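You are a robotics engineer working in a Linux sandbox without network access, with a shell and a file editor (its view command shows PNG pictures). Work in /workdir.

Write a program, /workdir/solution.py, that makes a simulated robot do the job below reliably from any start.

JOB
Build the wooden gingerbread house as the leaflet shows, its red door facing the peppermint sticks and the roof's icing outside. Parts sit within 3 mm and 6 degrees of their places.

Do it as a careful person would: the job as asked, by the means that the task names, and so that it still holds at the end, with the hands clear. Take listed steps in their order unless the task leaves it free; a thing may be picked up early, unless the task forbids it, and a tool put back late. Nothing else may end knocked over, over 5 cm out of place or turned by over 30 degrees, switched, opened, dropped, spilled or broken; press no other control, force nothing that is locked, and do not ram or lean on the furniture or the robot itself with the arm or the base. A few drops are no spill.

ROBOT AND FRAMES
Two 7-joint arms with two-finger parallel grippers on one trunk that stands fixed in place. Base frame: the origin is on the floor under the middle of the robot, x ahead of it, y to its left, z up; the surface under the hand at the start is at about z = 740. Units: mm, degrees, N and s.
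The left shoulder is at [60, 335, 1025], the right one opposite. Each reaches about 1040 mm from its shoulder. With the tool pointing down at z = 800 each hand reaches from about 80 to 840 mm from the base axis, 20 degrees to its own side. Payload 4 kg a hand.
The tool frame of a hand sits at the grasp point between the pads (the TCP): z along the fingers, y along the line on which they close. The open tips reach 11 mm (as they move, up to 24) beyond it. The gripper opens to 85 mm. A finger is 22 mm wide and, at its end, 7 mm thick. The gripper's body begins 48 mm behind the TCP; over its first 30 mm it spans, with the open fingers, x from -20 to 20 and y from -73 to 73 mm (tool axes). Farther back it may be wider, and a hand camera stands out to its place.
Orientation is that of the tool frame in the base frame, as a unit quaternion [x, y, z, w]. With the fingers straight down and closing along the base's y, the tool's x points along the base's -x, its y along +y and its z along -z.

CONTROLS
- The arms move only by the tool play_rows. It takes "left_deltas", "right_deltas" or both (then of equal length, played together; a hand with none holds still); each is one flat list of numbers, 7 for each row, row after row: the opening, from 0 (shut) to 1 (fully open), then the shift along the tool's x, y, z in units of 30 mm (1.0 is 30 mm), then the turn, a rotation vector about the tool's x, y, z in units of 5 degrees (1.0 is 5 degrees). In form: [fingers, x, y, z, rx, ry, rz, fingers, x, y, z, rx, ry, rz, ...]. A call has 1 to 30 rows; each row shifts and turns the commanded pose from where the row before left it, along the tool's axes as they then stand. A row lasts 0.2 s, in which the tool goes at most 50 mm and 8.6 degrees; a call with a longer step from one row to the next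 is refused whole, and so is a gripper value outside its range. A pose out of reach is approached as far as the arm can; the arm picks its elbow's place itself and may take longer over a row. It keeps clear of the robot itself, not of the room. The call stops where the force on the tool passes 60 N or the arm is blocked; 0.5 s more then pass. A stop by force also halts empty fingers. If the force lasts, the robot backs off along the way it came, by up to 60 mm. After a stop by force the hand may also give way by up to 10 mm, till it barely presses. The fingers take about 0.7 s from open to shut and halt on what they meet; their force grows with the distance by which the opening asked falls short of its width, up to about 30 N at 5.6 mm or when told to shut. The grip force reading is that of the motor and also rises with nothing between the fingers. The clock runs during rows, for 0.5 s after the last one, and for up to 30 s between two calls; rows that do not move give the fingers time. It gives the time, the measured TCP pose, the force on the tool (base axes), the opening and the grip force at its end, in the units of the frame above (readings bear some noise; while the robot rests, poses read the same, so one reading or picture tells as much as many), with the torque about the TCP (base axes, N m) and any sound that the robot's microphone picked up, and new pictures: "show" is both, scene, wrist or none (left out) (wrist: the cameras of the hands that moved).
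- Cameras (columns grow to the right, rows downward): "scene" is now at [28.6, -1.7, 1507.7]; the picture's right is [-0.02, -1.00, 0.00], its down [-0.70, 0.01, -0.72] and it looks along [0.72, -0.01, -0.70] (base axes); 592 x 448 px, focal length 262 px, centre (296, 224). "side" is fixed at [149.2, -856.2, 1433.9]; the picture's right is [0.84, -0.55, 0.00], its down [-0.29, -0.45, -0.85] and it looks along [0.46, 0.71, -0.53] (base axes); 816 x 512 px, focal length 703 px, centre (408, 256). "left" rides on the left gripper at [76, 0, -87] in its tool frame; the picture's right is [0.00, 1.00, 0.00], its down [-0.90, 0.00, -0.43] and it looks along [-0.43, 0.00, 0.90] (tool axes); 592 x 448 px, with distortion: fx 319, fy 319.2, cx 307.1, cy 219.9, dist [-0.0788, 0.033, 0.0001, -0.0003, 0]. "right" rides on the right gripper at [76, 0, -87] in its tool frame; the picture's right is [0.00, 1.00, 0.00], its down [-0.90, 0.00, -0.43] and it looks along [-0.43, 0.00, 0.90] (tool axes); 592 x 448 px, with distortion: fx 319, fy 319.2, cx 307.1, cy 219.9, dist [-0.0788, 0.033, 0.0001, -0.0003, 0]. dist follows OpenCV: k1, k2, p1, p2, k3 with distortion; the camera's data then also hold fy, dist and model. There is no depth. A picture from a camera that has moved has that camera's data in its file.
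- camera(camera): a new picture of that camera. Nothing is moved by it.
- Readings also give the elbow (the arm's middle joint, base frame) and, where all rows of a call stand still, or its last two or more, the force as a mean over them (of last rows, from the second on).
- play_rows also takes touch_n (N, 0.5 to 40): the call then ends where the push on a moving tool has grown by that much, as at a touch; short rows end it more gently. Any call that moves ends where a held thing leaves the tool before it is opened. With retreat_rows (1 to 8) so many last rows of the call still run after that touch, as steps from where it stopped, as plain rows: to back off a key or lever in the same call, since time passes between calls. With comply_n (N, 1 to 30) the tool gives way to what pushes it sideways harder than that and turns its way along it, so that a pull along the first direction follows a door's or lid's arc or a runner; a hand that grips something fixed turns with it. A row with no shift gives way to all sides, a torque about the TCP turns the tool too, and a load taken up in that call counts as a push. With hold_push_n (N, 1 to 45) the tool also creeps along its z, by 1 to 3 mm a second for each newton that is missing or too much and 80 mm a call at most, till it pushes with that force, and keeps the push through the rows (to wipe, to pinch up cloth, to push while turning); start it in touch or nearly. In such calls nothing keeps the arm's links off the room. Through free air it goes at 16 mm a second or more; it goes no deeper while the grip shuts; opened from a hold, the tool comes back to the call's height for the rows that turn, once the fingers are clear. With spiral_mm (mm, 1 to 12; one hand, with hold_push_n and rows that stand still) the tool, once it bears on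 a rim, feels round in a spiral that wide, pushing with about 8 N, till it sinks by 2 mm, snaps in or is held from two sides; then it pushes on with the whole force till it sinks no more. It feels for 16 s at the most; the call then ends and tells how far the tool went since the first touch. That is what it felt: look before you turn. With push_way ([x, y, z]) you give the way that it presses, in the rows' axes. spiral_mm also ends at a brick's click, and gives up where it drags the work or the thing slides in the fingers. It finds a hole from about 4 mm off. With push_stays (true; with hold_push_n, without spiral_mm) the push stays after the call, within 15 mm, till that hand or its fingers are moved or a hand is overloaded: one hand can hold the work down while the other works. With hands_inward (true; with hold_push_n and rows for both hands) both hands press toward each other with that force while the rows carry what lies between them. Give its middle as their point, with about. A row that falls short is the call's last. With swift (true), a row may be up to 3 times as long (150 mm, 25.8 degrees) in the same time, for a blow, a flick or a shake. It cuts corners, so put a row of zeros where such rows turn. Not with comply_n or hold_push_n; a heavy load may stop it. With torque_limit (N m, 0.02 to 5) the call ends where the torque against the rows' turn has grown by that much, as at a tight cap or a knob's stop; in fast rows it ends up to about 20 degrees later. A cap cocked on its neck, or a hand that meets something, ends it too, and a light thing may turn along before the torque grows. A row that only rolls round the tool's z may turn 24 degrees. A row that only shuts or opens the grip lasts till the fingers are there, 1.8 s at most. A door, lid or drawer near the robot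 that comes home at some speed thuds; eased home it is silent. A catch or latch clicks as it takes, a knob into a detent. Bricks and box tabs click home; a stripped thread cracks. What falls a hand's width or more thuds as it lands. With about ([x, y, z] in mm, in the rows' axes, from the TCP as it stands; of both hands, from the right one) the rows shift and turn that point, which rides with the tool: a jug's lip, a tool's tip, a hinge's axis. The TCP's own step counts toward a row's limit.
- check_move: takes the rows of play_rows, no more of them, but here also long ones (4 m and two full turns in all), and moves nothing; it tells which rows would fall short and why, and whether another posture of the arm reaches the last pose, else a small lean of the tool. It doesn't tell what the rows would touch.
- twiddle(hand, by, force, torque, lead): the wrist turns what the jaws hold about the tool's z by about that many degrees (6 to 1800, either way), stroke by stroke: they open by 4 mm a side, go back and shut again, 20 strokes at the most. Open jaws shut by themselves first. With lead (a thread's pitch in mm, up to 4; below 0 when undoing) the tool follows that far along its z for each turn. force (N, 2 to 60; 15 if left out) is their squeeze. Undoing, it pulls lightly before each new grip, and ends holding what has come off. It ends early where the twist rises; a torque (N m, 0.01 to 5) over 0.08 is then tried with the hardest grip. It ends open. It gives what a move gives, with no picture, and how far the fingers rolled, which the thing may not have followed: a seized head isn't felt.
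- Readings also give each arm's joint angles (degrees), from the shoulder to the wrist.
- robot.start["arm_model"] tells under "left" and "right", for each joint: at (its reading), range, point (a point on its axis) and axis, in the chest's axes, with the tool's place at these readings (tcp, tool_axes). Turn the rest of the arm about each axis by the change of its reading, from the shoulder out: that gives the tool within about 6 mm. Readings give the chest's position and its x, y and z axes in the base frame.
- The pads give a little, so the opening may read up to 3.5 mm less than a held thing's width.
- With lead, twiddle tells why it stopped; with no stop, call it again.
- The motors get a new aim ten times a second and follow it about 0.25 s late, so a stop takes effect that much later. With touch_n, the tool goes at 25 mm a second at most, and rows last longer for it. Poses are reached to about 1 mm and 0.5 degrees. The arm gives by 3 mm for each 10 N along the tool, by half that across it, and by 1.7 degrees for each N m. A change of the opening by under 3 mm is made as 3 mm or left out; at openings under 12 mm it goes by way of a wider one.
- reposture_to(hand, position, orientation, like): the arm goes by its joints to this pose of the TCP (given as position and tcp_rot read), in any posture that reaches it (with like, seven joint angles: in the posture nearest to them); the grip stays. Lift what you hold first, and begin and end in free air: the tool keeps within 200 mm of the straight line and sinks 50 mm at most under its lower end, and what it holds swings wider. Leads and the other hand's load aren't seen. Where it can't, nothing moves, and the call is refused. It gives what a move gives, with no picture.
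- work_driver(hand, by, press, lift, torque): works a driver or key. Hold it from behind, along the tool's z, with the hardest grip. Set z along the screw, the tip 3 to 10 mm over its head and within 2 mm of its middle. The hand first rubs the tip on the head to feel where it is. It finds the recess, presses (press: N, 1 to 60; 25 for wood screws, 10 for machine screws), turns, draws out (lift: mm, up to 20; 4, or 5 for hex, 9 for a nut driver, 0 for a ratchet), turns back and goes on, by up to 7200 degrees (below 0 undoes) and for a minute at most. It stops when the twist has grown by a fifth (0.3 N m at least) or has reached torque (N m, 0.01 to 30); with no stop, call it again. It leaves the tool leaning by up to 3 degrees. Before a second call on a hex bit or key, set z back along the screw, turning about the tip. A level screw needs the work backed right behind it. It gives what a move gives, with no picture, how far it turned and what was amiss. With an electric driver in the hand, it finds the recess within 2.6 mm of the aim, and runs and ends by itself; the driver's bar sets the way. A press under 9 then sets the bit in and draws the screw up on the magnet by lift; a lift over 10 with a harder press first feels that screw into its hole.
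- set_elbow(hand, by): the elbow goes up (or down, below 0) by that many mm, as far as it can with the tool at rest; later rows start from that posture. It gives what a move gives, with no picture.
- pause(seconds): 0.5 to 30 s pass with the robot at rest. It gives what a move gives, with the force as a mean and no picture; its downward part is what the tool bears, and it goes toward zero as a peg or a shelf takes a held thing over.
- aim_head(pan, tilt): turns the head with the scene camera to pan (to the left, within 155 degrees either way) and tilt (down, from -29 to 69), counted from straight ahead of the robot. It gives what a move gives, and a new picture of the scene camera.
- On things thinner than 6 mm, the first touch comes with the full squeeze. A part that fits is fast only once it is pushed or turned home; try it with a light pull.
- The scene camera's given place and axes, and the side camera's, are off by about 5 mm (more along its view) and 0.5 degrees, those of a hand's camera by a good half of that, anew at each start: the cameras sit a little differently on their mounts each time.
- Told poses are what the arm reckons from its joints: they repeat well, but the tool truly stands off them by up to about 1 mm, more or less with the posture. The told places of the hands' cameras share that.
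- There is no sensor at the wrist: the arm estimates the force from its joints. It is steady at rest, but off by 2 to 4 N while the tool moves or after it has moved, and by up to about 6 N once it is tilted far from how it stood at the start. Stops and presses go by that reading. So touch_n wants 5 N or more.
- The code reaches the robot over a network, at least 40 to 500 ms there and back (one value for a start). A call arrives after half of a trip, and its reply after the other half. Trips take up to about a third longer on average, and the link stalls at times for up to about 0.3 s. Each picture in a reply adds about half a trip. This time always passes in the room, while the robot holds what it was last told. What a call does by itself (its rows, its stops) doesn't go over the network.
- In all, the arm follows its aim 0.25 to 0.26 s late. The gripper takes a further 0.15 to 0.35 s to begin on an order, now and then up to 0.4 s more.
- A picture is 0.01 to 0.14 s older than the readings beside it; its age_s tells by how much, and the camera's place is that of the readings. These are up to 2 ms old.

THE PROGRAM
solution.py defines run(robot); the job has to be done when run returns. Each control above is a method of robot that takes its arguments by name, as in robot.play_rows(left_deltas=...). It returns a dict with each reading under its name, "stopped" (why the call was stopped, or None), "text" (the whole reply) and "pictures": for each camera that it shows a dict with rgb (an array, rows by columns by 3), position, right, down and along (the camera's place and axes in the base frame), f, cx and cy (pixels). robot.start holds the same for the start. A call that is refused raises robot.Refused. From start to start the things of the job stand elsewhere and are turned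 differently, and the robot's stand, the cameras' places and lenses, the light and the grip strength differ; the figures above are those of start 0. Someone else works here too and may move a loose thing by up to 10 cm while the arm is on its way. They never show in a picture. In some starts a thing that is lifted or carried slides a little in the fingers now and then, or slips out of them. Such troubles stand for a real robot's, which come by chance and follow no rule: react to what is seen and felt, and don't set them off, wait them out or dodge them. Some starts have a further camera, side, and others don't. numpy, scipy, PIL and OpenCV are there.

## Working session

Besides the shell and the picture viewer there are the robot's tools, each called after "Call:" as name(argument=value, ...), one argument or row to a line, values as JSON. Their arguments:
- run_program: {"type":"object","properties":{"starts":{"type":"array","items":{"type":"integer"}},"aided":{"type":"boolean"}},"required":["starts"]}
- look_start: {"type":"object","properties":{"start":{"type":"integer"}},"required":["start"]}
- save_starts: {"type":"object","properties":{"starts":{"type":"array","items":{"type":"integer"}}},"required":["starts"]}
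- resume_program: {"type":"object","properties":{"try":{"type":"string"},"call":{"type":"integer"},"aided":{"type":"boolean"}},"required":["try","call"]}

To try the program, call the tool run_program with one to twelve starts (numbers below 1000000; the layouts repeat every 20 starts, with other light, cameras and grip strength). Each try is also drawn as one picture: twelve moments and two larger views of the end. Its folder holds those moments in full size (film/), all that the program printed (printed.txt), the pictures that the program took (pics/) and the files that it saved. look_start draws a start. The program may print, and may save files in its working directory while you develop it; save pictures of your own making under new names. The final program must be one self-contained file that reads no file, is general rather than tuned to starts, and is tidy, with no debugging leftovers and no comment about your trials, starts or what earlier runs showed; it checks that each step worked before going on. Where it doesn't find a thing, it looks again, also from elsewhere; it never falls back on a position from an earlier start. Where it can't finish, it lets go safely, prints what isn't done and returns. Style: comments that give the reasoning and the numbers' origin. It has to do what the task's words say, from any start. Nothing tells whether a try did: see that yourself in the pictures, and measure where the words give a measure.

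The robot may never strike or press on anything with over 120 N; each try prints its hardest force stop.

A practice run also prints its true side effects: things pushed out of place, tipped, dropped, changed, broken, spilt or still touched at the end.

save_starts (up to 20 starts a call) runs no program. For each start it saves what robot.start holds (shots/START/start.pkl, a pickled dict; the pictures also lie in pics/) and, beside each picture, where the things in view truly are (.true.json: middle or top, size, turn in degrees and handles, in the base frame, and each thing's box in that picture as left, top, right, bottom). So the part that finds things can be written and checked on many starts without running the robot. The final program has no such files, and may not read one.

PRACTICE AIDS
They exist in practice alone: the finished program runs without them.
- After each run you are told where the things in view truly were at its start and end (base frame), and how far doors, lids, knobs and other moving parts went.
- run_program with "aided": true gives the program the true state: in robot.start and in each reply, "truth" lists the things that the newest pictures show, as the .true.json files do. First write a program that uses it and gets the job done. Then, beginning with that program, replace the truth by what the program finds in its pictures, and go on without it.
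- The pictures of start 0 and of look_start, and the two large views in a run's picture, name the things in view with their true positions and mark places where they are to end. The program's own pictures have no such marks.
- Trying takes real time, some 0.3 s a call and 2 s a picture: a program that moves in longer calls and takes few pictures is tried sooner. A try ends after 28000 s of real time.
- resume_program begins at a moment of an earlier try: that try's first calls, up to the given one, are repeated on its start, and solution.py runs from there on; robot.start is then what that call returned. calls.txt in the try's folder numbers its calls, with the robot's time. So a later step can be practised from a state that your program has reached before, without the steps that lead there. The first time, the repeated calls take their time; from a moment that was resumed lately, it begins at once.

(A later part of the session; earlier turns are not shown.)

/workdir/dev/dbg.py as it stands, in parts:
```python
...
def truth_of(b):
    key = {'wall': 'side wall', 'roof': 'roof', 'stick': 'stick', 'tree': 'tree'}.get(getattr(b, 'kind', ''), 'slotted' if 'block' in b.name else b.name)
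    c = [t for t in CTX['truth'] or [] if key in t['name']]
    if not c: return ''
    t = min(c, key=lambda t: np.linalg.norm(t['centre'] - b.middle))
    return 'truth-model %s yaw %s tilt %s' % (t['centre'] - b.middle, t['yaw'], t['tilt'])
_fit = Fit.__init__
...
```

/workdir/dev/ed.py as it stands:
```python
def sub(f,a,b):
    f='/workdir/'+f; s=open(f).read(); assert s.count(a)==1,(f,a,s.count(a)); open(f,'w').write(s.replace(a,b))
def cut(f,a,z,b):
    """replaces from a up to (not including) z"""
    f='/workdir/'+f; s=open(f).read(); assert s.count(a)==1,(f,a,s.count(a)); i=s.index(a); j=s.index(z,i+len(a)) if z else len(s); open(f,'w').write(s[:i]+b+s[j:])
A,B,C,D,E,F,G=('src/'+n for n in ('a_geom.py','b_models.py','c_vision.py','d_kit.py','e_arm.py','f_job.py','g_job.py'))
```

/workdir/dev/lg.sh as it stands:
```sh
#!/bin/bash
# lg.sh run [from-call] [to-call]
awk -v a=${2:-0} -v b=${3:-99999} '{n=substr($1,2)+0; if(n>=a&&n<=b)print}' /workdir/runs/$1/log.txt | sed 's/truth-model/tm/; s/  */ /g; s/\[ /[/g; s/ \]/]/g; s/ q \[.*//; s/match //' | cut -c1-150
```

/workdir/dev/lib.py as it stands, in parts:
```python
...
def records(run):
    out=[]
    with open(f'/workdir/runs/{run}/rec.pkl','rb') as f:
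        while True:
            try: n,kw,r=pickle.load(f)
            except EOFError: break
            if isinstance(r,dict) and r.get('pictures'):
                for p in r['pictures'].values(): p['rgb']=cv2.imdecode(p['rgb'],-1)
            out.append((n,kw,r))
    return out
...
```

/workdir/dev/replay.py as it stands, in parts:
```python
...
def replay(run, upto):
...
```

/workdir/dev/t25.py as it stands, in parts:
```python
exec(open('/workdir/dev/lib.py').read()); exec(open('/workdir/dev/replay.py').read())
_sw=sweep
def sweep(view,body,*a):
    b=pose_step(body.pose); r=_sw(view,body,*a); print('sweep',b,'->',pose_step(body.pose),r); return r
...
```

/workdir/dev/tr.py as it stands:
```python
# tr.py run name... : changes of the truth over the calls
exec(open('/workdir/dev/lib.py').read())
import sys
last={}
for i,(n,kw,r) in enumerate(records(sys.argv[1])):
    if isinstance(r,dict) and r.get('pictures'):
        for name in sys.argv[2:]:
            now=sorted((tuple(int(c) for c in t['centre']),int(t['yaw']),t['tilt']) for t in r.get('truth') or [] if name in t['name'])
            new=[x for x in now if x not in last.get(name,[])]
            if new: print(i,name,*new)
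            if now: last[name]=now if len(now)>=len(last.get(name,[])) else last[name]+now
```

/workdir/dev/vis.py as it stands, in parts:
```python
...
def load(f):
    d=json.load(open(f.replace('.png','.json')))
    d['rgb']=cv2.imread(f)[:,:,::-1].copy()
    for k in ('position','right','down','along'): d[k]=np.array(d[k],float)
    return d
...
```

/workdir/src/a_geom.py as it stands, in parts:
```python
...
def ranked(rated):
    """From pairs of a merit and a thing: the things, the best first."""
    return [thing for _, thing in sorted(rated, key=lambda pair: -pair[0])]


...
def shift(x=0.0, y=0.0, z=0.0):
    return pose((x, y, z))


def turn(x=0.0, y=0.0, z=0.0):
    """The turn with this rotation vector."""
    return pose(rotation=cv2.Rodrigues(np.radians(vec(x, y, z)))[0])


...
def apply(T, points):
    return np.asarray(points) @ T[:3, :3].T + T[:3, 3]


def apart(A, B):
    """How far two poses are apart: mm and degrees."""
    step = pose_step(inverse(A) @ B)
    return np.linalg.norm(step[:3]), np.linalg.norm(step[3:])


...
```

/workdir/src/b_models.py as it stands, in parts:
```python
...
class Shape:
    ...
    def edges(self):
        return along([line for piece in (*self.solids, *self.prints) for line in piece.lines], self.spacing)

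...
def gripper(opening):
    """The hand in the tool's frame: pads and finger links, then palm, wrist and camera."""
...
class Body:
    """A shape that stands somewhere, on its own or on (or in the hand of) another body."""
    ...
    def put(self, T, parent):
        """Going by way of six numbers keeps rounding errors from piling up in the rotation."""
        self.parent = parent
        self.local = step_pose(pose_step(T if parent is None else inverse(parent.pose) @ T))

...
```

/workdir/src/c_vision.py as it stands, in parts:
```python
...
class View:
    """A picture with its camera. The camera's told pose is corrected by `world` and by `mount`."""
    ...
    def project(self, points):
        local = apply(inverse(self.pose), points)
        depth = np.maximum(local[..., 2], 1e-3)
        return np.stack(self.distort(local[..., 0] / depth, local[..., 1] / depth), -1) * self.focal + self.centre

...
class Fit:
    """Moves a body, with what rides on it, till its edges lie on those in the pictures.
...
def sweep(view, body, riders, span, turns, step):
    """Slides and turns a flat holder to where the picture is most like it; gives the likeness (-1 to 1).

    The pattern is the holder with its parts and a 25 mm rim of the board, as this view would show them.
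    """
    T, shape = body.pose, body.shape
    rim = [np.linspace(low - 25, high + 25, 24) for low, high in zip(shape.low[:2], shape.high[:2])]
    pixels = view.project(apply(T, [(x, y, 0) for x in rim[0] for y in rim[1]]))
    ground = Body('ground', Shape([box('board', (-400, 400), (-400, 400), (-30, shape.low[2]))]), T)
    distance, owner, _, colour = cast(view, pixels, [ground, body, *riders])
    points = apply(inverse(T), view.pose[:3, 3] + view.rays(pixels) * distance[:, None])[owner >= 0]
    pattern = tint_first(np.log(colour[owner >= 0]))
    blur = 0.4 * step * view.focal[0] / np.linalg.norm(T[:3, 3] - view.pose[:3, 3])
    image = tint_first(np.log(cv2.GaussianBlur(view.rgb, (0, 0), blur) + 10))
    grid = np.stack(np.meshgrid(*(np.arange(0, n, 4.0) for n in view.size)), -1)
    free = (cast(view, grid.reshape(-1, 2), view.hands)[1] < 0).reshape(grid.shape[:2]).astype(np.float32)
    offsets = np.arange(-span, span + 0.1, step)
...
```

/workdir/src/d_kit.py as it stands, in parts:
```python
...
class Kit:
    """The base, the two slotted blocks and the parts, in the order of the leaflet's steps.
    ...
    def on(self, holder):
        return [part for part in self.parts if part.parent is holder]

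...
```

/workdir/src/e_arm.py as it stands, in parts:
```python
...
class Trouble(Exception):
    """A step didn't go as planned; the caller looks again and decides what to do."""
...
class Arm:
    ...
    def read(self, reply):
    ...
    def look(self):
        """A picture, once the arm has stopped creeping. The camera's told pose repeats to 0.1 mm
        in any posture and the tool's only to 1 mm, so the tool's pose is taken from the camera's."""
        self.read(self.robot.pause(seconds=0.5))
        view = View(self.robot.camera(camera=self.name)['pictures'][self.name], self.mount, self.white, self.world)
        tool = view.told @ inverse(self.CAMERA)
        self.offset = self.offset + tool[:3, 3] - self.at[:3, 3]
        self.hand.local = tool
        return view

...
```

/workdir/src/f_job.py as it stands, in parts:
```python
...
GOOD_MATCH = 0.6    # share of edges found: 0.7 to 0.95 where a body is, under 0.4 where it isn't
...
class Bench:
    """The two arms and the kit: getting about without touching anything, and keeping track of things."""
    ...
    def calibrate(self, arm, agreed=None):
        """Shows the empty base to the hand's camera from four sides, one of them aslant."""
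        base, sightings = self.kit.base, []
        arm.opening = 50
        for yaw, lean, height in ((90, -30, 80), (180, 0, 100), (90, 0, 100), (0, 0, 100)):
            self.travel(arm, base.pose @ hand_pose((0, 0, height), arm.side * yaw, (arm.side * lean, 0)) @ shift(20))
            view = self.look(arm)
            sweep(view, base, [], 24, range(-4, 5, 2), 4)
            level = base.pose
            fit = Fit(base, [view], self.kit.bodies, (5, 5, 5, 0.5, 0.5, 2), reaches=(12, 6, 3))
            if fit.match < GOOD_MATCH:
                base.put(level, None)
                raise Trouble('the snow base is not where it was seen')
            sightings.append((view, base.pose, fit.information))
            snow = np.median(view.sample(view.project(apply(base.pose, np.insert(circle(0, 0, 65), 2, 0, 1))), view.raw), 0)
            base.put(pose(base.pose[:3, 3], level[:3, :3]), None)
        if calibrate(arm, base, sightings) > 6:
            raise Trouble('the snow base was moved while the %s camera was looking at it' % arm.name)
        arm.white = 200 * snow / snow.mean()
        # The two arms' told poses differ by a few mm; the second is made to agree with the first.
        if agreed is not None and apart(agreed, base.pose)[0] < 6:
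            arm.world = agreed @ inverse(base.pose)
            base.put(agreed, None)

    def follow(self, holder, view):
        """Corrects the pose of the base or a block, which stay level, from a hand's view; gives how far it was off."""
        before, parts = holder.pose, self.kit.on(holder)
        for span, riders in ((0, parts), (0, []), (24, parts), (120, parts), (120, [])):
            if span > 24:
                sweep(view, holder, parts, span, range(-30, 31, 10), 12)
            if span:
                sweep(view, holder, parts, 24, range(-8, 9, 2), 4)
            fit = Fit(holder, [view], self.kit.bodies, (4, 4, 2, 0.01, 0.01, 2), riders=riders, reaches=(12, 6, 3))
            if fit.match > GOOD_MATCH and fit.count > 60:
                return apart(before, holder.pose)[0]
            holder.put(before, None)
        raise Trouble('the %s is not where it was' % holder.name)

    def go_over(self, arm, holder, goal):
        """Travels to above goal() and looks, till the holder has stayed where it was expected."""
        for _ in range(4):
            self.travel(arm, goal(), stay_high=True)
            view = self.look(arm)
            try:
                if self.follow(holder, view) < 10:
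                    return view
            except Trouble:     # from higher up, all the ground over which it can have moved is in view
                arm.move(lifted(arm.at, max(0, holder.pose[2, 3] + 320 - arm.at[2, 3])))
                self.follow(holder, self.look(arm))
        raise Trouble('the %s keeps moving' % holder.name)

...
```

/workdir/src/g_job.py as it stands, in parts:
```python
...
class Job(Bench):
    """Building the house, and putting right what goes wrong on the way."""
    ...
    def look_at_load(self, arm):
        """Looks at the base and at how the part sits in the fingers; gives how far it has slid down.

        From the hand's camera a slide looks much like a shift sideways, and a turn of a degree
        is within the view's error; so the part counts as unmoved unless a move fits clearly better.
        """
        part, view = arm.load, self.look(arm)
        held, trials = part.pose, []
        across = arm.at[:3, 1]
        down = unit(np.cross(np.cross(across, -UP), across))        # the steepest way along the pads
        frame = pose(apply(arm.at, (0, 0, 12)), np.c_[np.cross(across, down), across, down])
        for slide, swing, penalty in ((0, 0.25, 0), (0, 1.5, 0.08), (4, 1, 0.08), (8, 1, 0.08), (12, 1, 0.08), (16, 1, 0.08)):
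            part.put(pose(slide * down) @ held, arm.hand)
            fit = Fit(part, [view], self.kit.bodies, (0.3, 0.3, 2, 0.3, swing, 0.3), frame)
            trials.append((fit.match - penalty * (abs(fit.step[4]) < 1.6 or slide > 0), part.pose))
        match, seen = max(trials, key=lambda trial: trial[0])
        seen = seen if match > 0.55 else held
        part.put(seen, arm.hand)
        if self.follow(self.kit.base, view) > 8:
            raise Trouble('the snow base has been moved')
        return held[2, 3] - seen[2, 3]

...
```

```bash
cd /workdir; dev/lg.sh 016_start49 145 235 | cut -c1-135; python dev/tr.py 016_start49 slotted roof
```

```text
[146 216] move left at [533.66 -49.52 940.39] err [0.09 0.2 0.11] 0.24 w 85.1
[148 217] fit snow base 0.90 n 1384 [-0.06 0.3 0.04 0. -0. -0.09] tm [-0.55 -0.62 0.48] yaw -90.0 tilt 0
[148 217] verify left window gable
[148 217] fit window gable 0.94 n 1309 [0.85 -0.31 -0.1 -0.03 -0.29 0.08] tm [-1.39 0.13 0.56] yaw -90.0 tilt 0
[148 217] -> verify True
[148 217] verify left door gable
[148 217] fit door gable 0.86 n 984 [0.29 -0.01 -0.12 0.07 -0.25 0.27] tm [-1.33 -0.63 0.6] yaw -90.0 tilt 0
[148 217] -> verify True
[148 217] verify left right wall
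[148 217] fit right wall 0.81 n 254 [0.37 0.7 0.24 -0.53 -0.29 -0.36] tm [-0.99 -0.06 0.28] yaw 180.0 tilt 0
[148 217] -> verify True
[148 217] verify left left wall
[148 217] fit left wall 0.97 n 237 [0.38 -0.06 -0.74 -0.37 -0.33 0.12] tm [-0.73 -0.05 1.16] yaw -180.0 tilt 0
[148 217] -> verify True
[148 217] -> inspect True
[148 217] pick right roof panel
[150 222] move left at [496.7 266.05 1014.24] err [-1.3 0.05 0.24] 0.36 w 85.1
[152 224] move right at [533.92 -271.63 934.21] err [0.92 0.37 -0.35] 0.37 w 26.4
[154 225] fit right block 0.22 n 900 [-4.9 -5.83 -0.92 0. -0. -0.3] tm [-14.1 -0.17 0.92] yaw -90.0 tilt 0
[154 225] fit right block 0.61 n 227 [6.43 -5.9 -1.06 0. 0. -0.32] tm [-25.43 -0.1 1.06] yaw -90.0 tilt 0
[154 225] fit right roof panel 0.00 n 181 [0. 0. 0. 0. 0. 0.] tm [-24.93 0.22 0.56] yaw -90.0 tilt 0
[154 225] verify right right roof panel
[154 225] fit right roof panel 0.00 n 181 [0. 0. 0. 0. 0. 0.] tm [-24.93 0.22 0.56] yaw -90.0 tilt 0
[156 232] move right at [478.9 -300.74 905.71] err [-0.45 -0.52 -0.48] 0.40 w 84.7
[160 237] move right at [542.65 -237.46 906.21] err [0.72 0.18 0.02] 0.35 w 84.7
[164 243] move right at [565.1 -300.59 920.53] err [0.54 -0.37 -0.68] 0.26 w 84.7
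[166 244] fit right roof panel 0.12 n 1089 [-0.79 -0.75 -3.16 0.67 -0.99 0.37] tm [-24.13 0.97 3.72] yaw -90.0 tilt 0
[166 244] look_closely right roof panel
[166 244] best right roof panel 0.11 n 1082 at [540.69 -301.32 796.39] tilt 1 tm [-23.69 1.32 4.61] yaw -90.0 tilt 0
[166 244] best right roof panel 0.46 n 914 at [563.5 -299.61 801.28] tilt 2 tm [3.5 -0.39 -0.28] yaw -90.0 tilt 0
[166 244] best right roof panel 0.63 n 1096 at [567.1 -299.72 801.28] tilt 0 tm [-0.1 -0.28 -0.28] yaw -90.0 tilt 0
[166 244] -> look_closely True
[166 244] -> verify False
[166 244] fetch right roof panel
[166 244] loose_grasps right right roof panel
[168 256] move right at [565.06 -277.19 888.34] err [0.23 0.8 0.49] 0.27 w 17.2
[170 257] fit right roof panel 0.84 n 165 [0.12 0.26 -0.09 -0.02 0.39 -0.05] tm [-0.22 -0.55 -0.19] yaw -90.0 tilt 0
[170 257] GRASP w 6/17 tip [-0. 22. 42.] yaw -90 lean [0. 1.] placing
[170 257] take right right roof panel
[171 258] move right at [565.38 -278.08 883.34] err [-0.13 -0.41 0.57] 0.44 w 17.2
[172 260] move right 10 at [565.78 -276.88 848.04] err [0.58 0.69 0.27] 0.36 w 17.2
[173 261] move right 10 at [564.98 -278.28 837.04] err [-0.13 -0.74 -0.73] 0.31 w 17.2
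[174 263] move right at [565.18 -278.18 837.94] err [0.2 0.1 0.9] 0.30 w 5.9
[175 264] move right at [564.98 -277.88 859.84] err [-0.39 0.39 -0.1] 0.18 w 5.9
[175 264] lay_roof right right roof panel
[177 269] move right at [457.78 -84.98 958.04] err [-0.28 0.63 -0.99] 0.58 w 5.9
[179 270] fit snow base 0.86 n 1235 [0.19 -0.13 -0.07 0.01 -0.01 -0.01] tm [-0.75 -0.49 0.55] yaw -90.0 tilt 0
[180 271] move right at [458.36 -85.65 944.89] err [0.14 0.11 0.25] 0.10 w 5.9
[180 271] look_at_load right
[182 272] fit right roof panel 0.58 n 106 [-0.19 0.28 0.92 0.01 -0.29 0.19] tm [-1.14 -0.3 0.09] yaw 0.0 tilt 15
[182 272] fit right roof panel 0.59 n 107 [-0.16 0.27 0.93 0.03 -0.54 0.19] tm [-1.21 -0.31 0.01] yaw 0.0 tilt 15
[182 272] fit right roof panel 0.59 n 108 [-0.2 0.27 -2.92 -0.01 -0.57 0.18] tm [-1.3 -0.29 0.14] yaw 0.0 tilt 15
[182 272] fit right roof panel 0.48 n 108 [-0.35 0.29 -4.5 -0.09 -0.71 0.09] tm [-1.56 0.23 2.45] yaw 0.0 tilt 15
[182 272] fit right roof panel 0.33 n 106 [-0.28 0.29 -1.22 -0.16 -1.73 0.] tm [-2.15 1.92 9.13] yaw 0.0 tilt 15
[182 272] fit right roof panel 0.29 n 112 [-0.07 0.12 3.27 -0.1 0.06 0.37] tm [-0.83 4.59 17.91] yaw 0.0 tilt 15
[182 272] fit snow base 0.85 n 1266 [0.24 -0.12 -0.07 0.01 -0.01 0.01] tm [-1. -0.37 0.61] yaw -90.0 tilt 0
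[182 272] -> look_at_load 0.831720103373641
[183 275] move right 6 at [458.36 -91.01 926.18] err [0.08 0.08 -0.02] 0.21 w 5.9
[184 277] move right 5 TOUCH at [458.36 -94.21 915.78] err [0.09 1.22 5.84] 0.09 w 5.9
[185 278] move right at [458.26 -94.21 915.78] err [-0.1 0. 0.] 0.00 w 24.0
[186 282] move right at [458.06 -57.11 910.68] err [-0.49 0.43 -0.41] 0.00 w 24.0
[187 284] move right at [457.86 -53.91 921.38] err [-0.27 0.37 0.07] 0.00 w 24.0
[188 285] move right at [458.26 -54.21 971.58] err [0.4 -0.3 0.2] 0.11 w 24.0
[190 286] verify right right roof panel
[190 286] fit right roof panel 0.92 n 566 [-0.24 0.08 0.65 -0.23 -0.25 -0.32] tm [-0.68 -0.6 -0.04] yaw 0.0 tilt 50
[190 286] -> verify True
[190 286] pick left roof panel
[192 291] move right at [590.15 -278.84 941.5] err [0.6 -0.36 -0.76] 0.50 w 26.8
[194 292] fit right block 0.21 n 948 [10.96 0.39 -0.46 -0. 0. 2.15] tm [-45.38 -2.43 1.52] yaw -88.0 tilt 0
[194 292] fit right block 0.49 n 364 [11.03 0.45 -0.31 -0. 0. 2.15] tm [-45.46 -2.49 1.38] yaw -88.0 tilt 0
[194 292] fit right block 0.65 n 909 [-10.69 3.02 0.2 -0. 0. 2.07] tm [0.25 -1.18 0.86] yaw -88.0 tilt 0
[196 294] move right at [554.11 -275.23 940.76] err [0.07 0.4 -0.47] 0.33 w 26.8
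[198 295] fit right block 0.72 n 937 [0.41 -0.15 0.38 0. 0. -0.01] tm [-0.17 -1.04 0.48] yaw -88.0 tilt 0
[198 295] fit left roof panel 0.32 n 134 [0.19 -0.27 -0.14 0.23 0.87 -0.04] tm [-50.82 -1.04 0.12] yaw -88.0 tilt 0
[198 295] verify right left roof panel
[198 295] fit left roof panel 0.32 n 134 [0.19 -0.27 -0.14 0.23 0.87 -0.04] tm [-50.82 -1.04 0.12] yaw -88.0 tilt 0
[200 301] move right at [495.02 -296.95 906.99] err [-0.03 0.74 0.22] 0.19 w 85.1
[204 307] move right at [558.26 -270.79 871.14] err [0.63 -0.05 -0.55] 0.26 w 85.1
[208 314] move right at [580.25 -298.22 921.68] err [-0.01 -0.53 -0.11] 0.16 w 85.1
[210 315] fit left roof panel 0.11 n 1160 [1.42 -0.52 -2.24 -1.64 -1.96 0.89] tm [-52.06 -0.83 2.22] yaw -88.0 tilt 0
[210 315] look_closely left roof panel
[210 315] best left roof panel 0.11 n 1132 at [558.17 -301.87 797.18] tilt 1 tm [-51.17 2.87 3.82] yaw -88.0 tilt 0
[210 315] best left roof panel 0.82 n 1277 at [508.3 -299.13 801.07] tilt 0 tm [-1.3 0.13 -0.07] yaw -88.0 tilt 0
[210 315] best left roof panel 0.82 n 1277 at [508.3 -299.13 801.07] tilt 0 tm [-1.3 0.13 -0.07] yaw -88.0 tilt 0
[210 315] -> look_closely True
[210 315] -> verify False
[210 315] fetch left roof panel
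[210 315] loose_grasps right left roof panel
[212 326] move right at [505.28 -276.66 886.81] err [0.46 0.7 -0.78] 0.22 w 25.5
[214 327] fit left roof panel 0.84 n 168 [-0.28 -0.53 -0.12 0.11 0.39 0.12] tm [-1.02 0.66 0.05] yaw -88.0 tilt 0
[214 327] GRASP w 6/26 tip [-0. 22. 42.] yaw -88 lean [0. 0.] placing
[214 327] take right left roof panel
[215 328] move right at [504.82 -278.28 882.3] err [-0.24 -0.23 -0.24] 0.53 w 25.5
[216 330] move right 10 at [503.92 -277.98 847.1] err [-1.03 -0.06 -0.44] 0.24 w 25.5
[217 331] move right 10 at [505.42 -278.18 837.5] err [0.5 -0.29 -0.04] 0.17 w 25.5
[218 333] move right at [505.32 -278.18 837.5] err [-0.1 0. 0.] 0.11 w 5.9
[219 334] move right at [505.82 -278.58 860.1] err [0.34 -0.29 0.6] 0.36 w 5.9
[219 334] lay_roof right left roof panel
[221 341] move right at [501.82 -13.78 987.3] err [0.09 0.49 -1.26] 0.27 w 5.9
[223 342] fit snow base 0.87 n 1378 [-0.38 0.11 0.52 0.01 0. -0.1] tm [-0.62 -0.49 0.09] yaw -90.0 tilt 0
[224 344] move right at [501.64 -14.1 946.34] err [0.21 0.19 0.46] 0.16 w 5.9
[224 344] look_at_load right
[226 345] fit left roof panel 0.87 n 108 [0.02 0.01 0.1 0.08 -0.22 0.5] tm [-0.7 -0.32 0.31] yaw 180.0 tilt 15
[226 345] fit left roof panel 0.89 n 107 [0.02 0.01 0.13 0.07 -0.35 0.49] tm [-0.65 -0.31 0.29] yaw 180.0 tilt 15
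[226 345] fit left roof panel 0.88 n 109 [-0.01 -0. -3.75 0.05 -0.35 0.51] tm [-0.58 -0.36 0.4] yaw 180.0 tilt 15
[226 345] fit left roof panel 0.74 n 106 [-0.21 -0.07 -3.39 -0.07 -0.7 0.48] tm [-0.18 -1.45 4.47] yaw 180.0 tilt 15
[226 345] fit left roof panel 0.71 n 103 [-0.26 -0.11 -5.1 -0.12 -1.01 0.47] tm [0.11 -2.02 6.57] yaw 180.0 tilt 15
[226 345] fit left roof panel 0.45 n 111 [-0.03 0. 2.41 -0.08 0.17 0.41] tm [-0.89 -5.03 18.15] yaw 180.0 tilt 15
[226 345] fit snow base 0.84 n 1428 [0.11 0.07 0.07 0.02 0.01 -0.05] tm [-0.72 -0.56 0.02] yaw -90.0 tilt 0
[226 345] -> look_at_load -0.054353873166974154
[227 347] move right 6 at [501.23 -9.29 926.85] err [-0.34 -0.18 0.11] 0.28 w 5.9
[228 350] move right 5 TOUCH at [501.93 -5.39 915.95] err [0.32 -0.45 4.66] 0.09 w 5.9
[229 351] move right at [502.03 -5.59 914.95] err [0.1 -0.2 -1.] 0.49 w 24.0
[230 354] move right at [502.03 -36.29 920.05] err [0.34 -0.29 0.51] 0.16 w 24.0
[231 356] move right at [501.43 -39.59 930.85] err [-0.56 -0.44 0.18] 0.11 w 24.0
[232 358] move right at [502.13 -39.89 981.15] err [0.7 -0.3 0.3] 0.00 w 24.0
[234 359] verify right left roof panel
[234 359] fit left roof panel 0.96 n 587 [0.09 0.53 -0.19 -0.28 -0.26 0.11] tm [-0.46 -0.08 0.07] yaw -180.0 tilt 50
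[234 359] -> verify True
[234 359] inspect
0 slotted ((459, -300, 763), -90, 0)
0 roof ((517, -300, 801), -90, 0) ((567, -300, 801), -90, 0)
44 slotted ((459, 200, 763), -90, 0)
179 roof ((478, -93, 922), 0, 15) ((507, -299, 801), -88, 0)
182 roof ((479, -93, 909), 0, 15)
190 roof ((479, -83, 865), 0, 50)
194 slotted ((450, -302, 763), -88, 0)
223 roof ((480, -7, 952), 180, 15)
226 roof ((479, -7, 911), 180, 15)
234 roof ((480, -17, 865), -180, 50)
```

```bash
cd /workdir; cat > dev/mkhold.py <<'EOF'
exec(open('/workdir/dev/lib.py').read()); exec(open('/workdir/dev/replay.py').read())
import sys,copy
out=[]
_f=Job.follow
def f(s,holder,view):
    r=_f(s,holder,view)
    k=s.robot.k; pic=list(s.robot.R[k][2]['pictures'].values())[0]; arm=s.left if 'left' in s.robot.R[k][2]['pictures'] else s.right
    T=[t for t in s.robot.R[k][2]['truth'] if np.linalg.norm(np.array(t['centre'])-holder.middle)<4]
    if T and np.random.rand()<(0.5 if 'block' in holder.name else 0.2):
        out.append(dict(run=run,call=k,holder=holder.name,pic={**pic,'rgb':cv2.imencode('.png',pic['rgb'])[1]},cal=(arm.mount,arm.white,arm.world),
          hands=[(a.at,a.width) for a in s.arms],board=s.kit.board.pose,holders=[h.pose for h in s.kit.holders],
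          parts=[(p.local,p.parent.name if p.parent else None,p.pose,p.state) for p in s.kit.parts]))
    return r
Job.follow=f
for run in sys.argv[2:]:
    try: replay(run,10000)
    except Exception as e: print(run,repr(e))
    print(run,len(out),flush=True)
pickle.dump(out,open(sys.argv[1],'wb'))
EOF
export OMP_NUM_THREADS=1 OPENBLAS_NUM_THREADS=1; (time python dev/mkhold.py /tmp/h1.pkl 016_start46 016_start47 016_start48 016_start50 016_start51 2>&1 | tail -12) & (python dev/mkhold.py /tmp/h2.pkl 016_start52 016_start53 016_start54 016_start58 016_start59 2>&1 | tail -12); wait; cat runs/01[3456]*/log.txt | grep -E "fit (left|right) block" | awk '{print int($7*20)/20}' | sort -n | uniq -c;  cat runs/01[3456]*/log.txt | grep -E "fit snow base" | awk '{print int($7*20)/20}' | sort -n | uniq -c
```

```text
016_start46 4
016_start47 12
016_start48 21
016_start50 31
016_start51 40
016_start52 7
016_start53 14
016_start54 20
016_start58 30
016_start59 39
      1 0.1
      1 0.15
      3 0.2
      2 0.25
      2 0.3
      3 0.35
      1 0.4
      2 0.45
      1 0.6
      2 0.65
      3 0.7
     12 0.75
     27 0.8
     82 0.85
     83 0.9
     23 0.95
     13 1
     14 0
      3 0.15
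      6 0.2
      1 0.4
      3 0.45
     14 0.5
     19 0.55
      8 0.6
      8 0.65
     15 0.7
     23 0.75
     88 0.8
    104 0.85
     48 0.9
     98 0.95
    202 1
real	0m36.014s
user	0m34.335s
sys	0m1.268s
```

```bash
cd /workdir; grep -E "fit snow base match 0\.[0-6]" runs/01[3456]*/log.txt | sed 's/runs.//; s/log.txt//; s/truth-model/tm/; s/  */ /g' | cut -c1-130 | awk 'NR%2==0' | head -40
```

```text
013_start26/:[122 171] fit snow base match 0.56 n 1238 [ 0.24 -0.2 -0.16 -0. 0. -0.02] tm [0.99 0.05 0.85] yaw -90.0 tilt 0
013_start26/:[122 171] fit snow base match 0.56 n 1238 [ 0.24 -0.2 -0.16 -0. 0. -0.02] tm [0.99 0.05 0.85] yaw -90.0 tilt 0
013_start29/:[157 221] fit snow base match 0.65 n 1258 [ 0.15 0.12 0.19 -0. -0. -0.01] tm [-0.06 0.13 0.1 ] yaw -90.0 tilt 0
014_start26/:[429 586] fit snow base match 0.59 n 117 [-0.1 -0.56 0.28 -0. 0. 0.33] tm [ 1.02 0.34 -0.36] yaw -90.0 tilt 0
014_start26/:[429 586] fit snow base match 0.59 n 117 [-0.1 -0.56 0.28 -0. 0. 0.33] tm [ 1.02 0.34 -0.36] yaw -90.0 tilt 0
014_start26/:[429 586] fit snow base match 0.00 n 2 [ 0.43 -1.52 -0.24 -0. 0. 1.28] tm [0.49 1.31 0.16] yaw -90.0 tilt 0
014_start26/:[441 601] fit snow base match 0.46 n 212 [-0.2 -0.1 -0.05 0. -0. 0.27] tm [ 1.11 -0.11 -0.02] yaw -90.0 tilt 0
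014_start26/:[453 616] fit snow base match 0.57 n 119 [ 0.77 -0.53 -0.53 -0. -0. 0.22] tm [0.15 0.32 0.44] yaw -90.0 tilt 0
014_start26/:[453 616] fit snow base match 0.57 n 119 [ 0.77 -0.53 -0.53 -0. -0. 0.22] tm [0.15 0.32 0.44] yaw -90.0 tilt 0
014_start26/:[453 616] fit snow base match 0.00 n 1 [ 1.24 -3.71 0.08 -0. 0. 2.29] tm [-0.3 3.48 -0.15] yaw -90.0 tilt 0
014_start26/:[465 631] fit snow base match 0.50 n 210 [ 0. -0.56 0.2 -0. -0. 0.29] tm [ 0.91 0.35 -0.27] yaw -90.0 tilt 0
014_start26/:[477 645] fit snow base match 0.57 n 115 [ 0.47 -0.48 -0.45 -0. -0. 0.39] tm [0.45 0.27 0.37] yaw -90.0 tilt 0
014_start26/:[477 645] fit snow base match 0.57 n 115 [ 0.47 -0.48 -0.45 -0. -0. 0.39] tm [0.45 0.27 0.37] yaw -90.0 tilt 0
014_start26/:[477 645] fit snow base match 0.00 n 1 [ 1.19 -3.44 0.09 -0. 0. 2.07] tm [-0.26 3.21 -0.16] yaw -90.0 tilt 0
014_start26/:[489 660] fit snow base match 0.51 n 207 [-0.22 -0.28 0.18 0. -0. 0.24] tm [ 1.13 0.07 -0.25] yaw -90.0 tilt 0
014_start26/:[501 675] fit snow base match 0.54 n 118 [ 0.67 -0.45 -0.63 -0. -0. 0.33] tm [0.25 0.24 0.55] yaw -90.0 tilt 0
014_start26/:[501 675] fit snow base match 0.54 n 118 [ 0.67 -0.45 -0.63 -0. -0. 0.33] tm [0.25 0.24 0.55] yaw -90.0 tilt 0
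014_start26/:[501 675] fit snow base match 0.00 n 3 [ 0.19 -1.05 -0.21 -0. 0. 1.01] tm [0.73 0.84 0.13] yaw -90.0 tilt 0
014_start26/:[513 690] fit snow base match 0.53 n 208 [-0.07 -0.35 0.06 0. -0. 0.28] tm [ 0.98 0.14 -0.14] yaw -90.0 tilt 0
014_start26/:[525 705] fit snow base match 0.61 n 115 [-0.03 -0.43 0.06 -0. 0. 0.36] tm [ 0.95 0.22 -0.13] yaw -90.0 tilt 0
014_start26/:[547 735] fit snow base match 0.00 n 1 [-0.64 -0.34 0.55 0. 0. 0.46] tm [ 1.7 0.56 -1.11] yaw -90.0 tilt 0
014_start26/:[547 735] fit snow base match 0.21 n 71 [ 0.74 -2.84 2.64 0. -0. -0.53] tm [ 0.32 -1.01 -3.16] yaw -90.0 tilt 0
014_start26/:[560 766] fit snow base match 0.22 n 74 [-0.04 -0.27 0.32 0. 0. -0.03] 
014_start26/:[560 766] fit snow base match 0.18 n 72 [ 1.33 -3.89 1.85 0. -0. 0.68] 
014_start26/:[560 766] fit snow base match 0.00 n 0 [0. 0. 0. 0. 0. 0.] 
014_start26/:[577 798] fit snow base match 0.00 n 6 [0. 0. 0. 0. 0. 0.] tm [ 0.95 0.22 -0.13] yaw -90.0 tilt 0
014_start26/:[577 798] fit snow base match 0.23 n 69 [ 2.9 -4.55 1.64 0. 0. -0. ] tm [-1.8 0.67 -2.19] yaw -90.0 tilt 0
015_start40/:[290 456] fit snow base match 0.65 n 871 [-0.85 -0.47 1.21 0. -0.01 0.03] tm [ 0.31 -1.25 -0.93] yaw -90.0 tilt 0
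015_start40/:[313 491] fit snow base match 0.59 n 1130 [-0.2 0.67 0.05 -0. -0.01 0.12] tm [ 0.53 -2. -0.12] yaw -90.0 tilt 0
015_start40/:[578 891] fit snow base match 0.64 n 770 [ 0.06 0.08 0.07 -0. -0. 0.05] tm [-2.91 -1.56 -0.13] yaw -90.0 tilt 0
015_start44/:[216 317] fit snow base match 0.55 n 1002 [-0.59 0.01 0.21 0. -0.01 -0.02] tm [0.39 0.56 0.47] yaw -90.0 tilt 0
015_start44/:[564 817] fit snow base match 0.55 n 628 [ 0.29 0.45 0.44 -0. -0. 0.02] tm [-0.35 0.23 -0.17] yaw -90.0 tilt 0
015_start44/:[564 817] fit snow base match 0.55 n 628 [ 0.29 0.45 0.44 -0. -0. 0.02] tm [-0.35 0.23 -0.17] yaw -90.0 tilt 0
015_start44/:[564 817] fit snow base match 0.54 n 379 [ 1.29 0.17 0.35 0. -0. -0.15] tm [-1.34 0.51 -0.08] yaw -90.0 tilt 0
015_start44/:[575 833] fit snow base match 0.55 n 676 [-0.11 0. 0.12 -0. -0. -0.16] tm [-0.1 0.27 0.11] yaw -90.0 tilt 0
016_start47/:[250 387] fit snow base match 0.63 n 1407 [-0.2 0.19 -0.09 0.01 -0.01 -0.03] tm [ 0.83 -0.64 -0.85] yaw -90.0 tilt 0
016_start58/:[126 183] fit snow base match 0.69 n 1273 [ 0.21 -1.45 0.05 0.01 -0.01 -0.54] tm [-0.32 -0.63 0.03] yaw -91.0 tilt 0
016_start59/:[163 287] fit snow base match 0.62 n 1431 [ 0.11 -0.11 -0.1 0. -0. -0.01] tm [ 0.07 0.46 -0.07] yaw -90.0 tilt 0
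```

```bash
cd /workdir; cat > /tmp/e.py <<'EOF'
exec(open('/workdir/dev/ed.py').read())
sub(C,"""    rim = [np.linspace(low - 25, high + 25, 24) for low, high in zip(shape.low[:2], shape.high[:2])]
    pixels = view.project(apply(T, [(x, y, 0) for x in rim[0] for y in rim[1]]))
""","""    # A golden-ratio lattice has no rows that could line up with the holder's edges.
    lattice = np.outer(np.arange(700) + 0.5, (1 / 700, 0.618034, 0)) % 1
    pixels = view.project(apply(T, (shape.low - 25 + lattice * (shape.high - shape.low + 50)) * (1, 1, 0)))
""")
cut(F,"    def follow(self, holder, view):","    def go_over",'''    def follow(self, holder, view, tilt=0.01):
        """Corrects the pose of the base or a block, which stay level, from a hand's view; gives the fit.

        A pose that is off along one axis still explains the edges that run that way. So unless
        a fit is plainly right, the holder is also sought nearby and far off, and the best fit counts.
        """
        before, parts, rated = holder.pose, self.kit.on(holder), []

        def fitted(riders):
            fit = Fit(holder, [view], self.kit.bodies, (4, 4, 3, tilt, tilt, 2), riders=riders, reaches=(12, 6, 3))
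            return fit if fit.count > 60 else None

        for sweeps in ([], [(24, range(-6, 7, 3), 4)], [(120, range(-30, 31, 10), 12), (16, range(-8, 9, 2), 4)]):
            holder.put(before, None)
            for span, turns, step in sweeps:
                sweep(view, holder, parts, span, turns, step)
            if fit := fitted(parts):
                if fit.match > 0.78:
                    return fit
                rated.append((fit.match, (fit, holder.pose)))
        for fit, T in ranked(rated)[:1]:
            holder.put(T, None)
            # Where a part has left its hole, the bare holder still fits.
            if fit.match > GOOD_MATCH or (fit := fitted([])) and fit.match > 0.7:
                return fit
        holder.put(before, None)
        raise Trouble('the %s is not where it was' % holder.name)

''')
cut(F,"            view = self.look(arm)\n            try:\n                if self.follow","                    return view","""            before, view = holder.pose, self.look(arm)
            try:
                self.follow(holder, view)
                if apart(before, holder.pose)[0] < 10:
""")
cut(F,"            sweep(view, base, [], 24, range(-4, 5, 2), 4)\n","            snow = np","""            level = base.pose
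            fit = self.follow(base, view, tilt=0.5)
            sightings.append((view, base.pose, fit.information))
""")
sub(G,"        if self.follow(self.kit.base, view) > 8:\n","        before = self.kit.base.pose\n        self.follow(self.kit.base, view)\n        if apart(before, self.kit.base.pose)[0] > 8:\n")
EOF
python /tmp/e.py; cat > dev/t26.py <<'EOF'
exec(open('/workdir/dev/lib.py').read())
import sys
S=pickle.load(open(sys.argv[1],'rb')); rng=np.random.default_rng(1)
for name,mm,deg in (('small',3,1),('axis',25,1),('medium',30,5),('large',100,20)):
    res=[];t=time.process_time()
    for s in S:
        b=Bench.__new__(Bench); k=b.kit=Kit(np.eye(4)); k.board.local=s['board']
        H={h.name:h for h in k.holders}
        for h,T in zip(k.holders,s['holders']): h.local=T
        for p,(l,par,T,st) in zip(k.parts,s['parts']):
            p.state=st; p.parent=H.get(par); p.local=l if p.parent else T
        v=View({**s['pic'],'rgb':cv2.imdecode(s['pic']['rgb'],-1)},*s['cal']); v.hands=[Body('hand',gripper(int(min(85,round(w)))),T) for T,w in s['hands']]
        h=H[s['holder']]; T=h.pose; a=rng.uniform(0,7) if name!='axis' else rng.integers(4)*np.pi/2; r=mm*rng.uniform(.3,1)
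        h.local=shift(r*np.cos(a),r*np.sin(a))@T@turn(z=rng.uniform(-deg,deg))
        try:
            f=b.follow(h,v); e=apart(T,h.pose); ok='ok' if e[0]<1.5 else 'WRONG'
            if ok!='ok': print(name,s['run'],s['call'],h.name,e,f.match,f.count)
        except Trouble: ok='none'
        res.append(ok)
    print(name,{x:res.count(x) for x in set(res)},'cpu %.1f'%((time.process_time()-t)/len(S)),flush=True)
EOF
export OMP_NUM_THREADS=1 OPENBLAS_NUM_THREADS=1; python dev/t26.py /tmp/h1.pkl > /tmp/o1 2>&1 & python dev/t26.py /tmp/h2.pkl; wait; cat /tmp/o1
```

```text
small {'ok': 39} cpu 0.2
axis {'ok': 39} cpu 0.3
medium {'ok': 39} cpu 0.3
large {'ok': 38, 'none': 1} cpu 0.9
small {'ok': 40} cpu 0.1
axis {'ok': 40} cpu 0.3
medium {'ok': 40} cpu 0.3
large 016_start48 107 snow base (np.float64(89.93314475213046), np.float64(0.06207124530209838)) 0.6492537313432836 670
large {'ok': 38, 'none': 1, 'WRONG': 1} cpu 0.9
```

```bash
cd /workdir; dev/lg.sh 016_start58 100 130 | cut -c1-135; python dev/tr.py 016_start58 base gable "side wall"
```

```text
[100 146] move left at [478.83 -100.2 865.17] err [0.63 -0.34 -0.98] 0.35 w 6.0
[101 148] move left at [477.93 -99.4 866.57] err [-0.25 0.42 0.42] 0.44 w 6.0
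[101 148] look_at_load left
[103 150] fit right wall 0.71 n 72 [-0.23 -0.25 -0.27 -0.05 0.04 -0.2] tm [0.99 -0.19 0.33] yaw -180.0 tilt 0
[103 150] fit right wall 0.70 n 71 [-0.17 -0.25 0.3 -0.05 0.53 -0.21] tm [1.21 -0.2 0.9] yaw -180.0 tilt 0
[103 150] fit right wall 0.67 n 66 [-0.16 -0.24 -2.1 -0.07 0.45 -0.23] tm [1.22 -0.21 2.5] yaw -180.0 tilt 0
[103 150] fit right wall 0.66 n 62 [-0.14 -0.22 -4.12 -0.07 0.58 -0.25] tm [1.34 -0.23 4.48] yaw -180.0 tilt 0
[103 150] fit right wall 0.58 n 53 [-0.09 -0.18 -3.77 0.01 0.5 -0.27] tm [1.38 -0.24 8.83] yaw -180.0 tilt 0
[103 150] fit right wall 0.37 n 52 [-0.03 -0.2 -2.71 0.06 0.3 -0.14] tm [1.35 -0.19 13.89] yaw -180.0 tilt 0
[103 150] fit snow base 0.89 n 1061 [0.09 0.42 -0.26 -0. 0.02 0.1] tm [0.8 -0.52 0.26] yaw -90.0 tilt 0
[103 150] -> look_at_load -0.2703515124179603
[104 152] move left 8 at [478.16 -99.37 847.85] err [0.01 -0.28 0.24] 0.31 w 6.0
[105 154] move left 8 at [478.46 -99.27 831.35] err [0.33 -0.18 3.74] 0.32 w 6.0
[106 156] move left at [478.36 -99.27 831.45] err [-0.1 0. 0.1] 0.11 w 26.0
[107 157] move left at [478.25 -98.97 877.95] err [-0.4 0.3 -3.5] 0.00 w 26.0
[109 158] verify left right wall
[109 158] fit right wall 0.82 n 99 [0.22 0.09 0.65 -1.38 0.23 -0.23] tm [0.47 -0.43 -0.37] yaw -180.0 tilt 0
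[109 158] -> verify True
[109 158] pick left wall
[111 163] move left at [415.23 200.33 937.26] err [-0.02 0.23 -0.26] 0.40 w 26.0
[113 164] fit left block 0.91 n 658 [0. 0.24 0.13 -0. 0. -0.03] tm [-1.17 -0.48 -0.04] yaw -90.0 tilt 0
[113 164] fit left wall 0.80 n 172 [0.07 0.07 1.01 -1.24 0.91 0.39] tm [-1.27 -0.42 -1.08] yaw -90.0 tilt 0
[113 164] GRASP w 6/26 tip [0. 0. 34.] yaw 90 lean [-0. 0.] placing
[113 164] take left left wall
[114 165] move left at [414.34 200.28 875.23] err [-0.92 -0.08 0.16] 0.23 w 26.0
[115 168] move left 10 at [416.25 200.27 839.63] err [1.02 -0.08 -0.44] 0.20 w 26.0
[116 169] move left 10 at [414.55 200.58 830.33] err [-0.67 0.22 0.26] 0.20 w 26.0
[117 170] move left at [414.85 200.18 830.73] err [0.3 -0.4 0.4] 0.36 w 6.0
[118 171] move left at [414.54 200.18 850.93] err [-0.31 -0. 0.2] 0.00 w 6.0
[118 171] insert left left wall
[120 176] move left at [478.33 0.59 961.13] err [0.12 -0.18 -0.66] 0.27 w 6.0
[122 177] fit snow base 0.88 n 1158 [0.9 -0.45 0.18 -0. -0. 0.01] tm [-0.1 -0.07 0.08] yaw -90.0 tilt 0
[123 179] move left at [479.16 -0.25 866.03] err [0.06 -0.57 -0.14] 0.41 w 6.0
[124 181] move left at [480.28 4.35 866.43] err [1.14 4.14 0.27] 0.74 w 6.0
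[124 181] look_at_load left
[126 183] fit left wall 0.48 n 81 [-0.01 -0.58 -1.29 -0.37 -0. -0.48] tm [1.05 -0.54 -0.45] yaw -179.0 tilt 1
[126 183] fit left wall 0.47 n 79 [-0. -0.63 -1.29 -0.36 -0.03 -0.41] tm [1.04 -0.49 -0.45] yaw -179.0 tilt 1
[126 183] fit left wall 0.51 n 69 [-0.09 -0.58 -1.03 -0.25 0.05 -0.39] tm [0.98 -0.57 3.81] yaw -179.0 tilt 1
[126 183] fit left wall 0.54 n 57 [-0.09 -0.55 -0.03 -0.08 -0.05 -0.38] tm [0.94 -0.61 8.81] yaw -179.0 tilt 1
[126 183] fit left wall 0.61 n 59 [-0.11 -0.55 -1.26 -0.07 0.08 -0.34] tm [0.99 -0.63 11.58] yaw -179.0 tilt 1
[126 183] fit left wall 0.58 n 59 [-0.07 -0.48 -1.17 0.01 -0.03 -0.41] tm [0.97 -0.72 15.67] yaw -179.0 tilt 1
[126 183] fit snow base 0.69 n 1273 [0.21 -1.45 0.05 0.01 -0.01 -0.54] tm [-0.32 -0.63 0.03] yaw -91.0 tilt 0
[126 183] -> look_at_load 0.0
[127 185] move left 8 at [478.53 -5.28 848.02] err [-1.28 -3.75 -0.21] 0.74 w 6.0
[128 187] move left 8 TOUCH at [479.65 -1.48 832.02] err [-0.16 0.04 3.79] 0.19 w 6.0
[129 189] move left at [479.65 -1.48 832.02] err [0. 0. 0.] 0.16 w 26.0
[130 190] move left at [479.84 -1.49 881.92] err [0.1 -0. -0.1] 0.11 w 26.0
0 base ((449, -50, 764), -90, 0)
0 gable ((512, 200, 825), -90, 0) ((564, 200, 825), -90, 0)
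0 side wall ((414, 200, 799), -90, 0) ((464, 200, 799), -90, 0)
53 gable ((524, -48, 862), -90, 0)
57 gable ((523, -49, 861), -90, 0)
63 gable ((524, -49, 827), -90, 0)
76 gable ((432, -50, 862), -90, 0)
80 gable ((433, -49, 861), -90, 0)
86 gable ((432, -50, 827), -90, 0)
99 side wall ((480, -99, 941), -149, 0)
103 side wall ((479, -100, 836), -180, 0)
109 side wall ((479, -100, 801), -180, 0)
122 side wall ((479, 1, 930), -149, 1)
126 base ((449, -52, 764), -91, 0)
126 gable ((433, -52, 827), -90, 0) ((525, -53, 828), -91, 1)
126 side wall ((479, -102, 801), 180, 0) ((481, 4, 836), -179, 1)
132 gable ((433, -52, 827), -91, 0) ((525, -53, 827), -91, 0)
132 side wall ((480, -2, 801), 180, 0)
```

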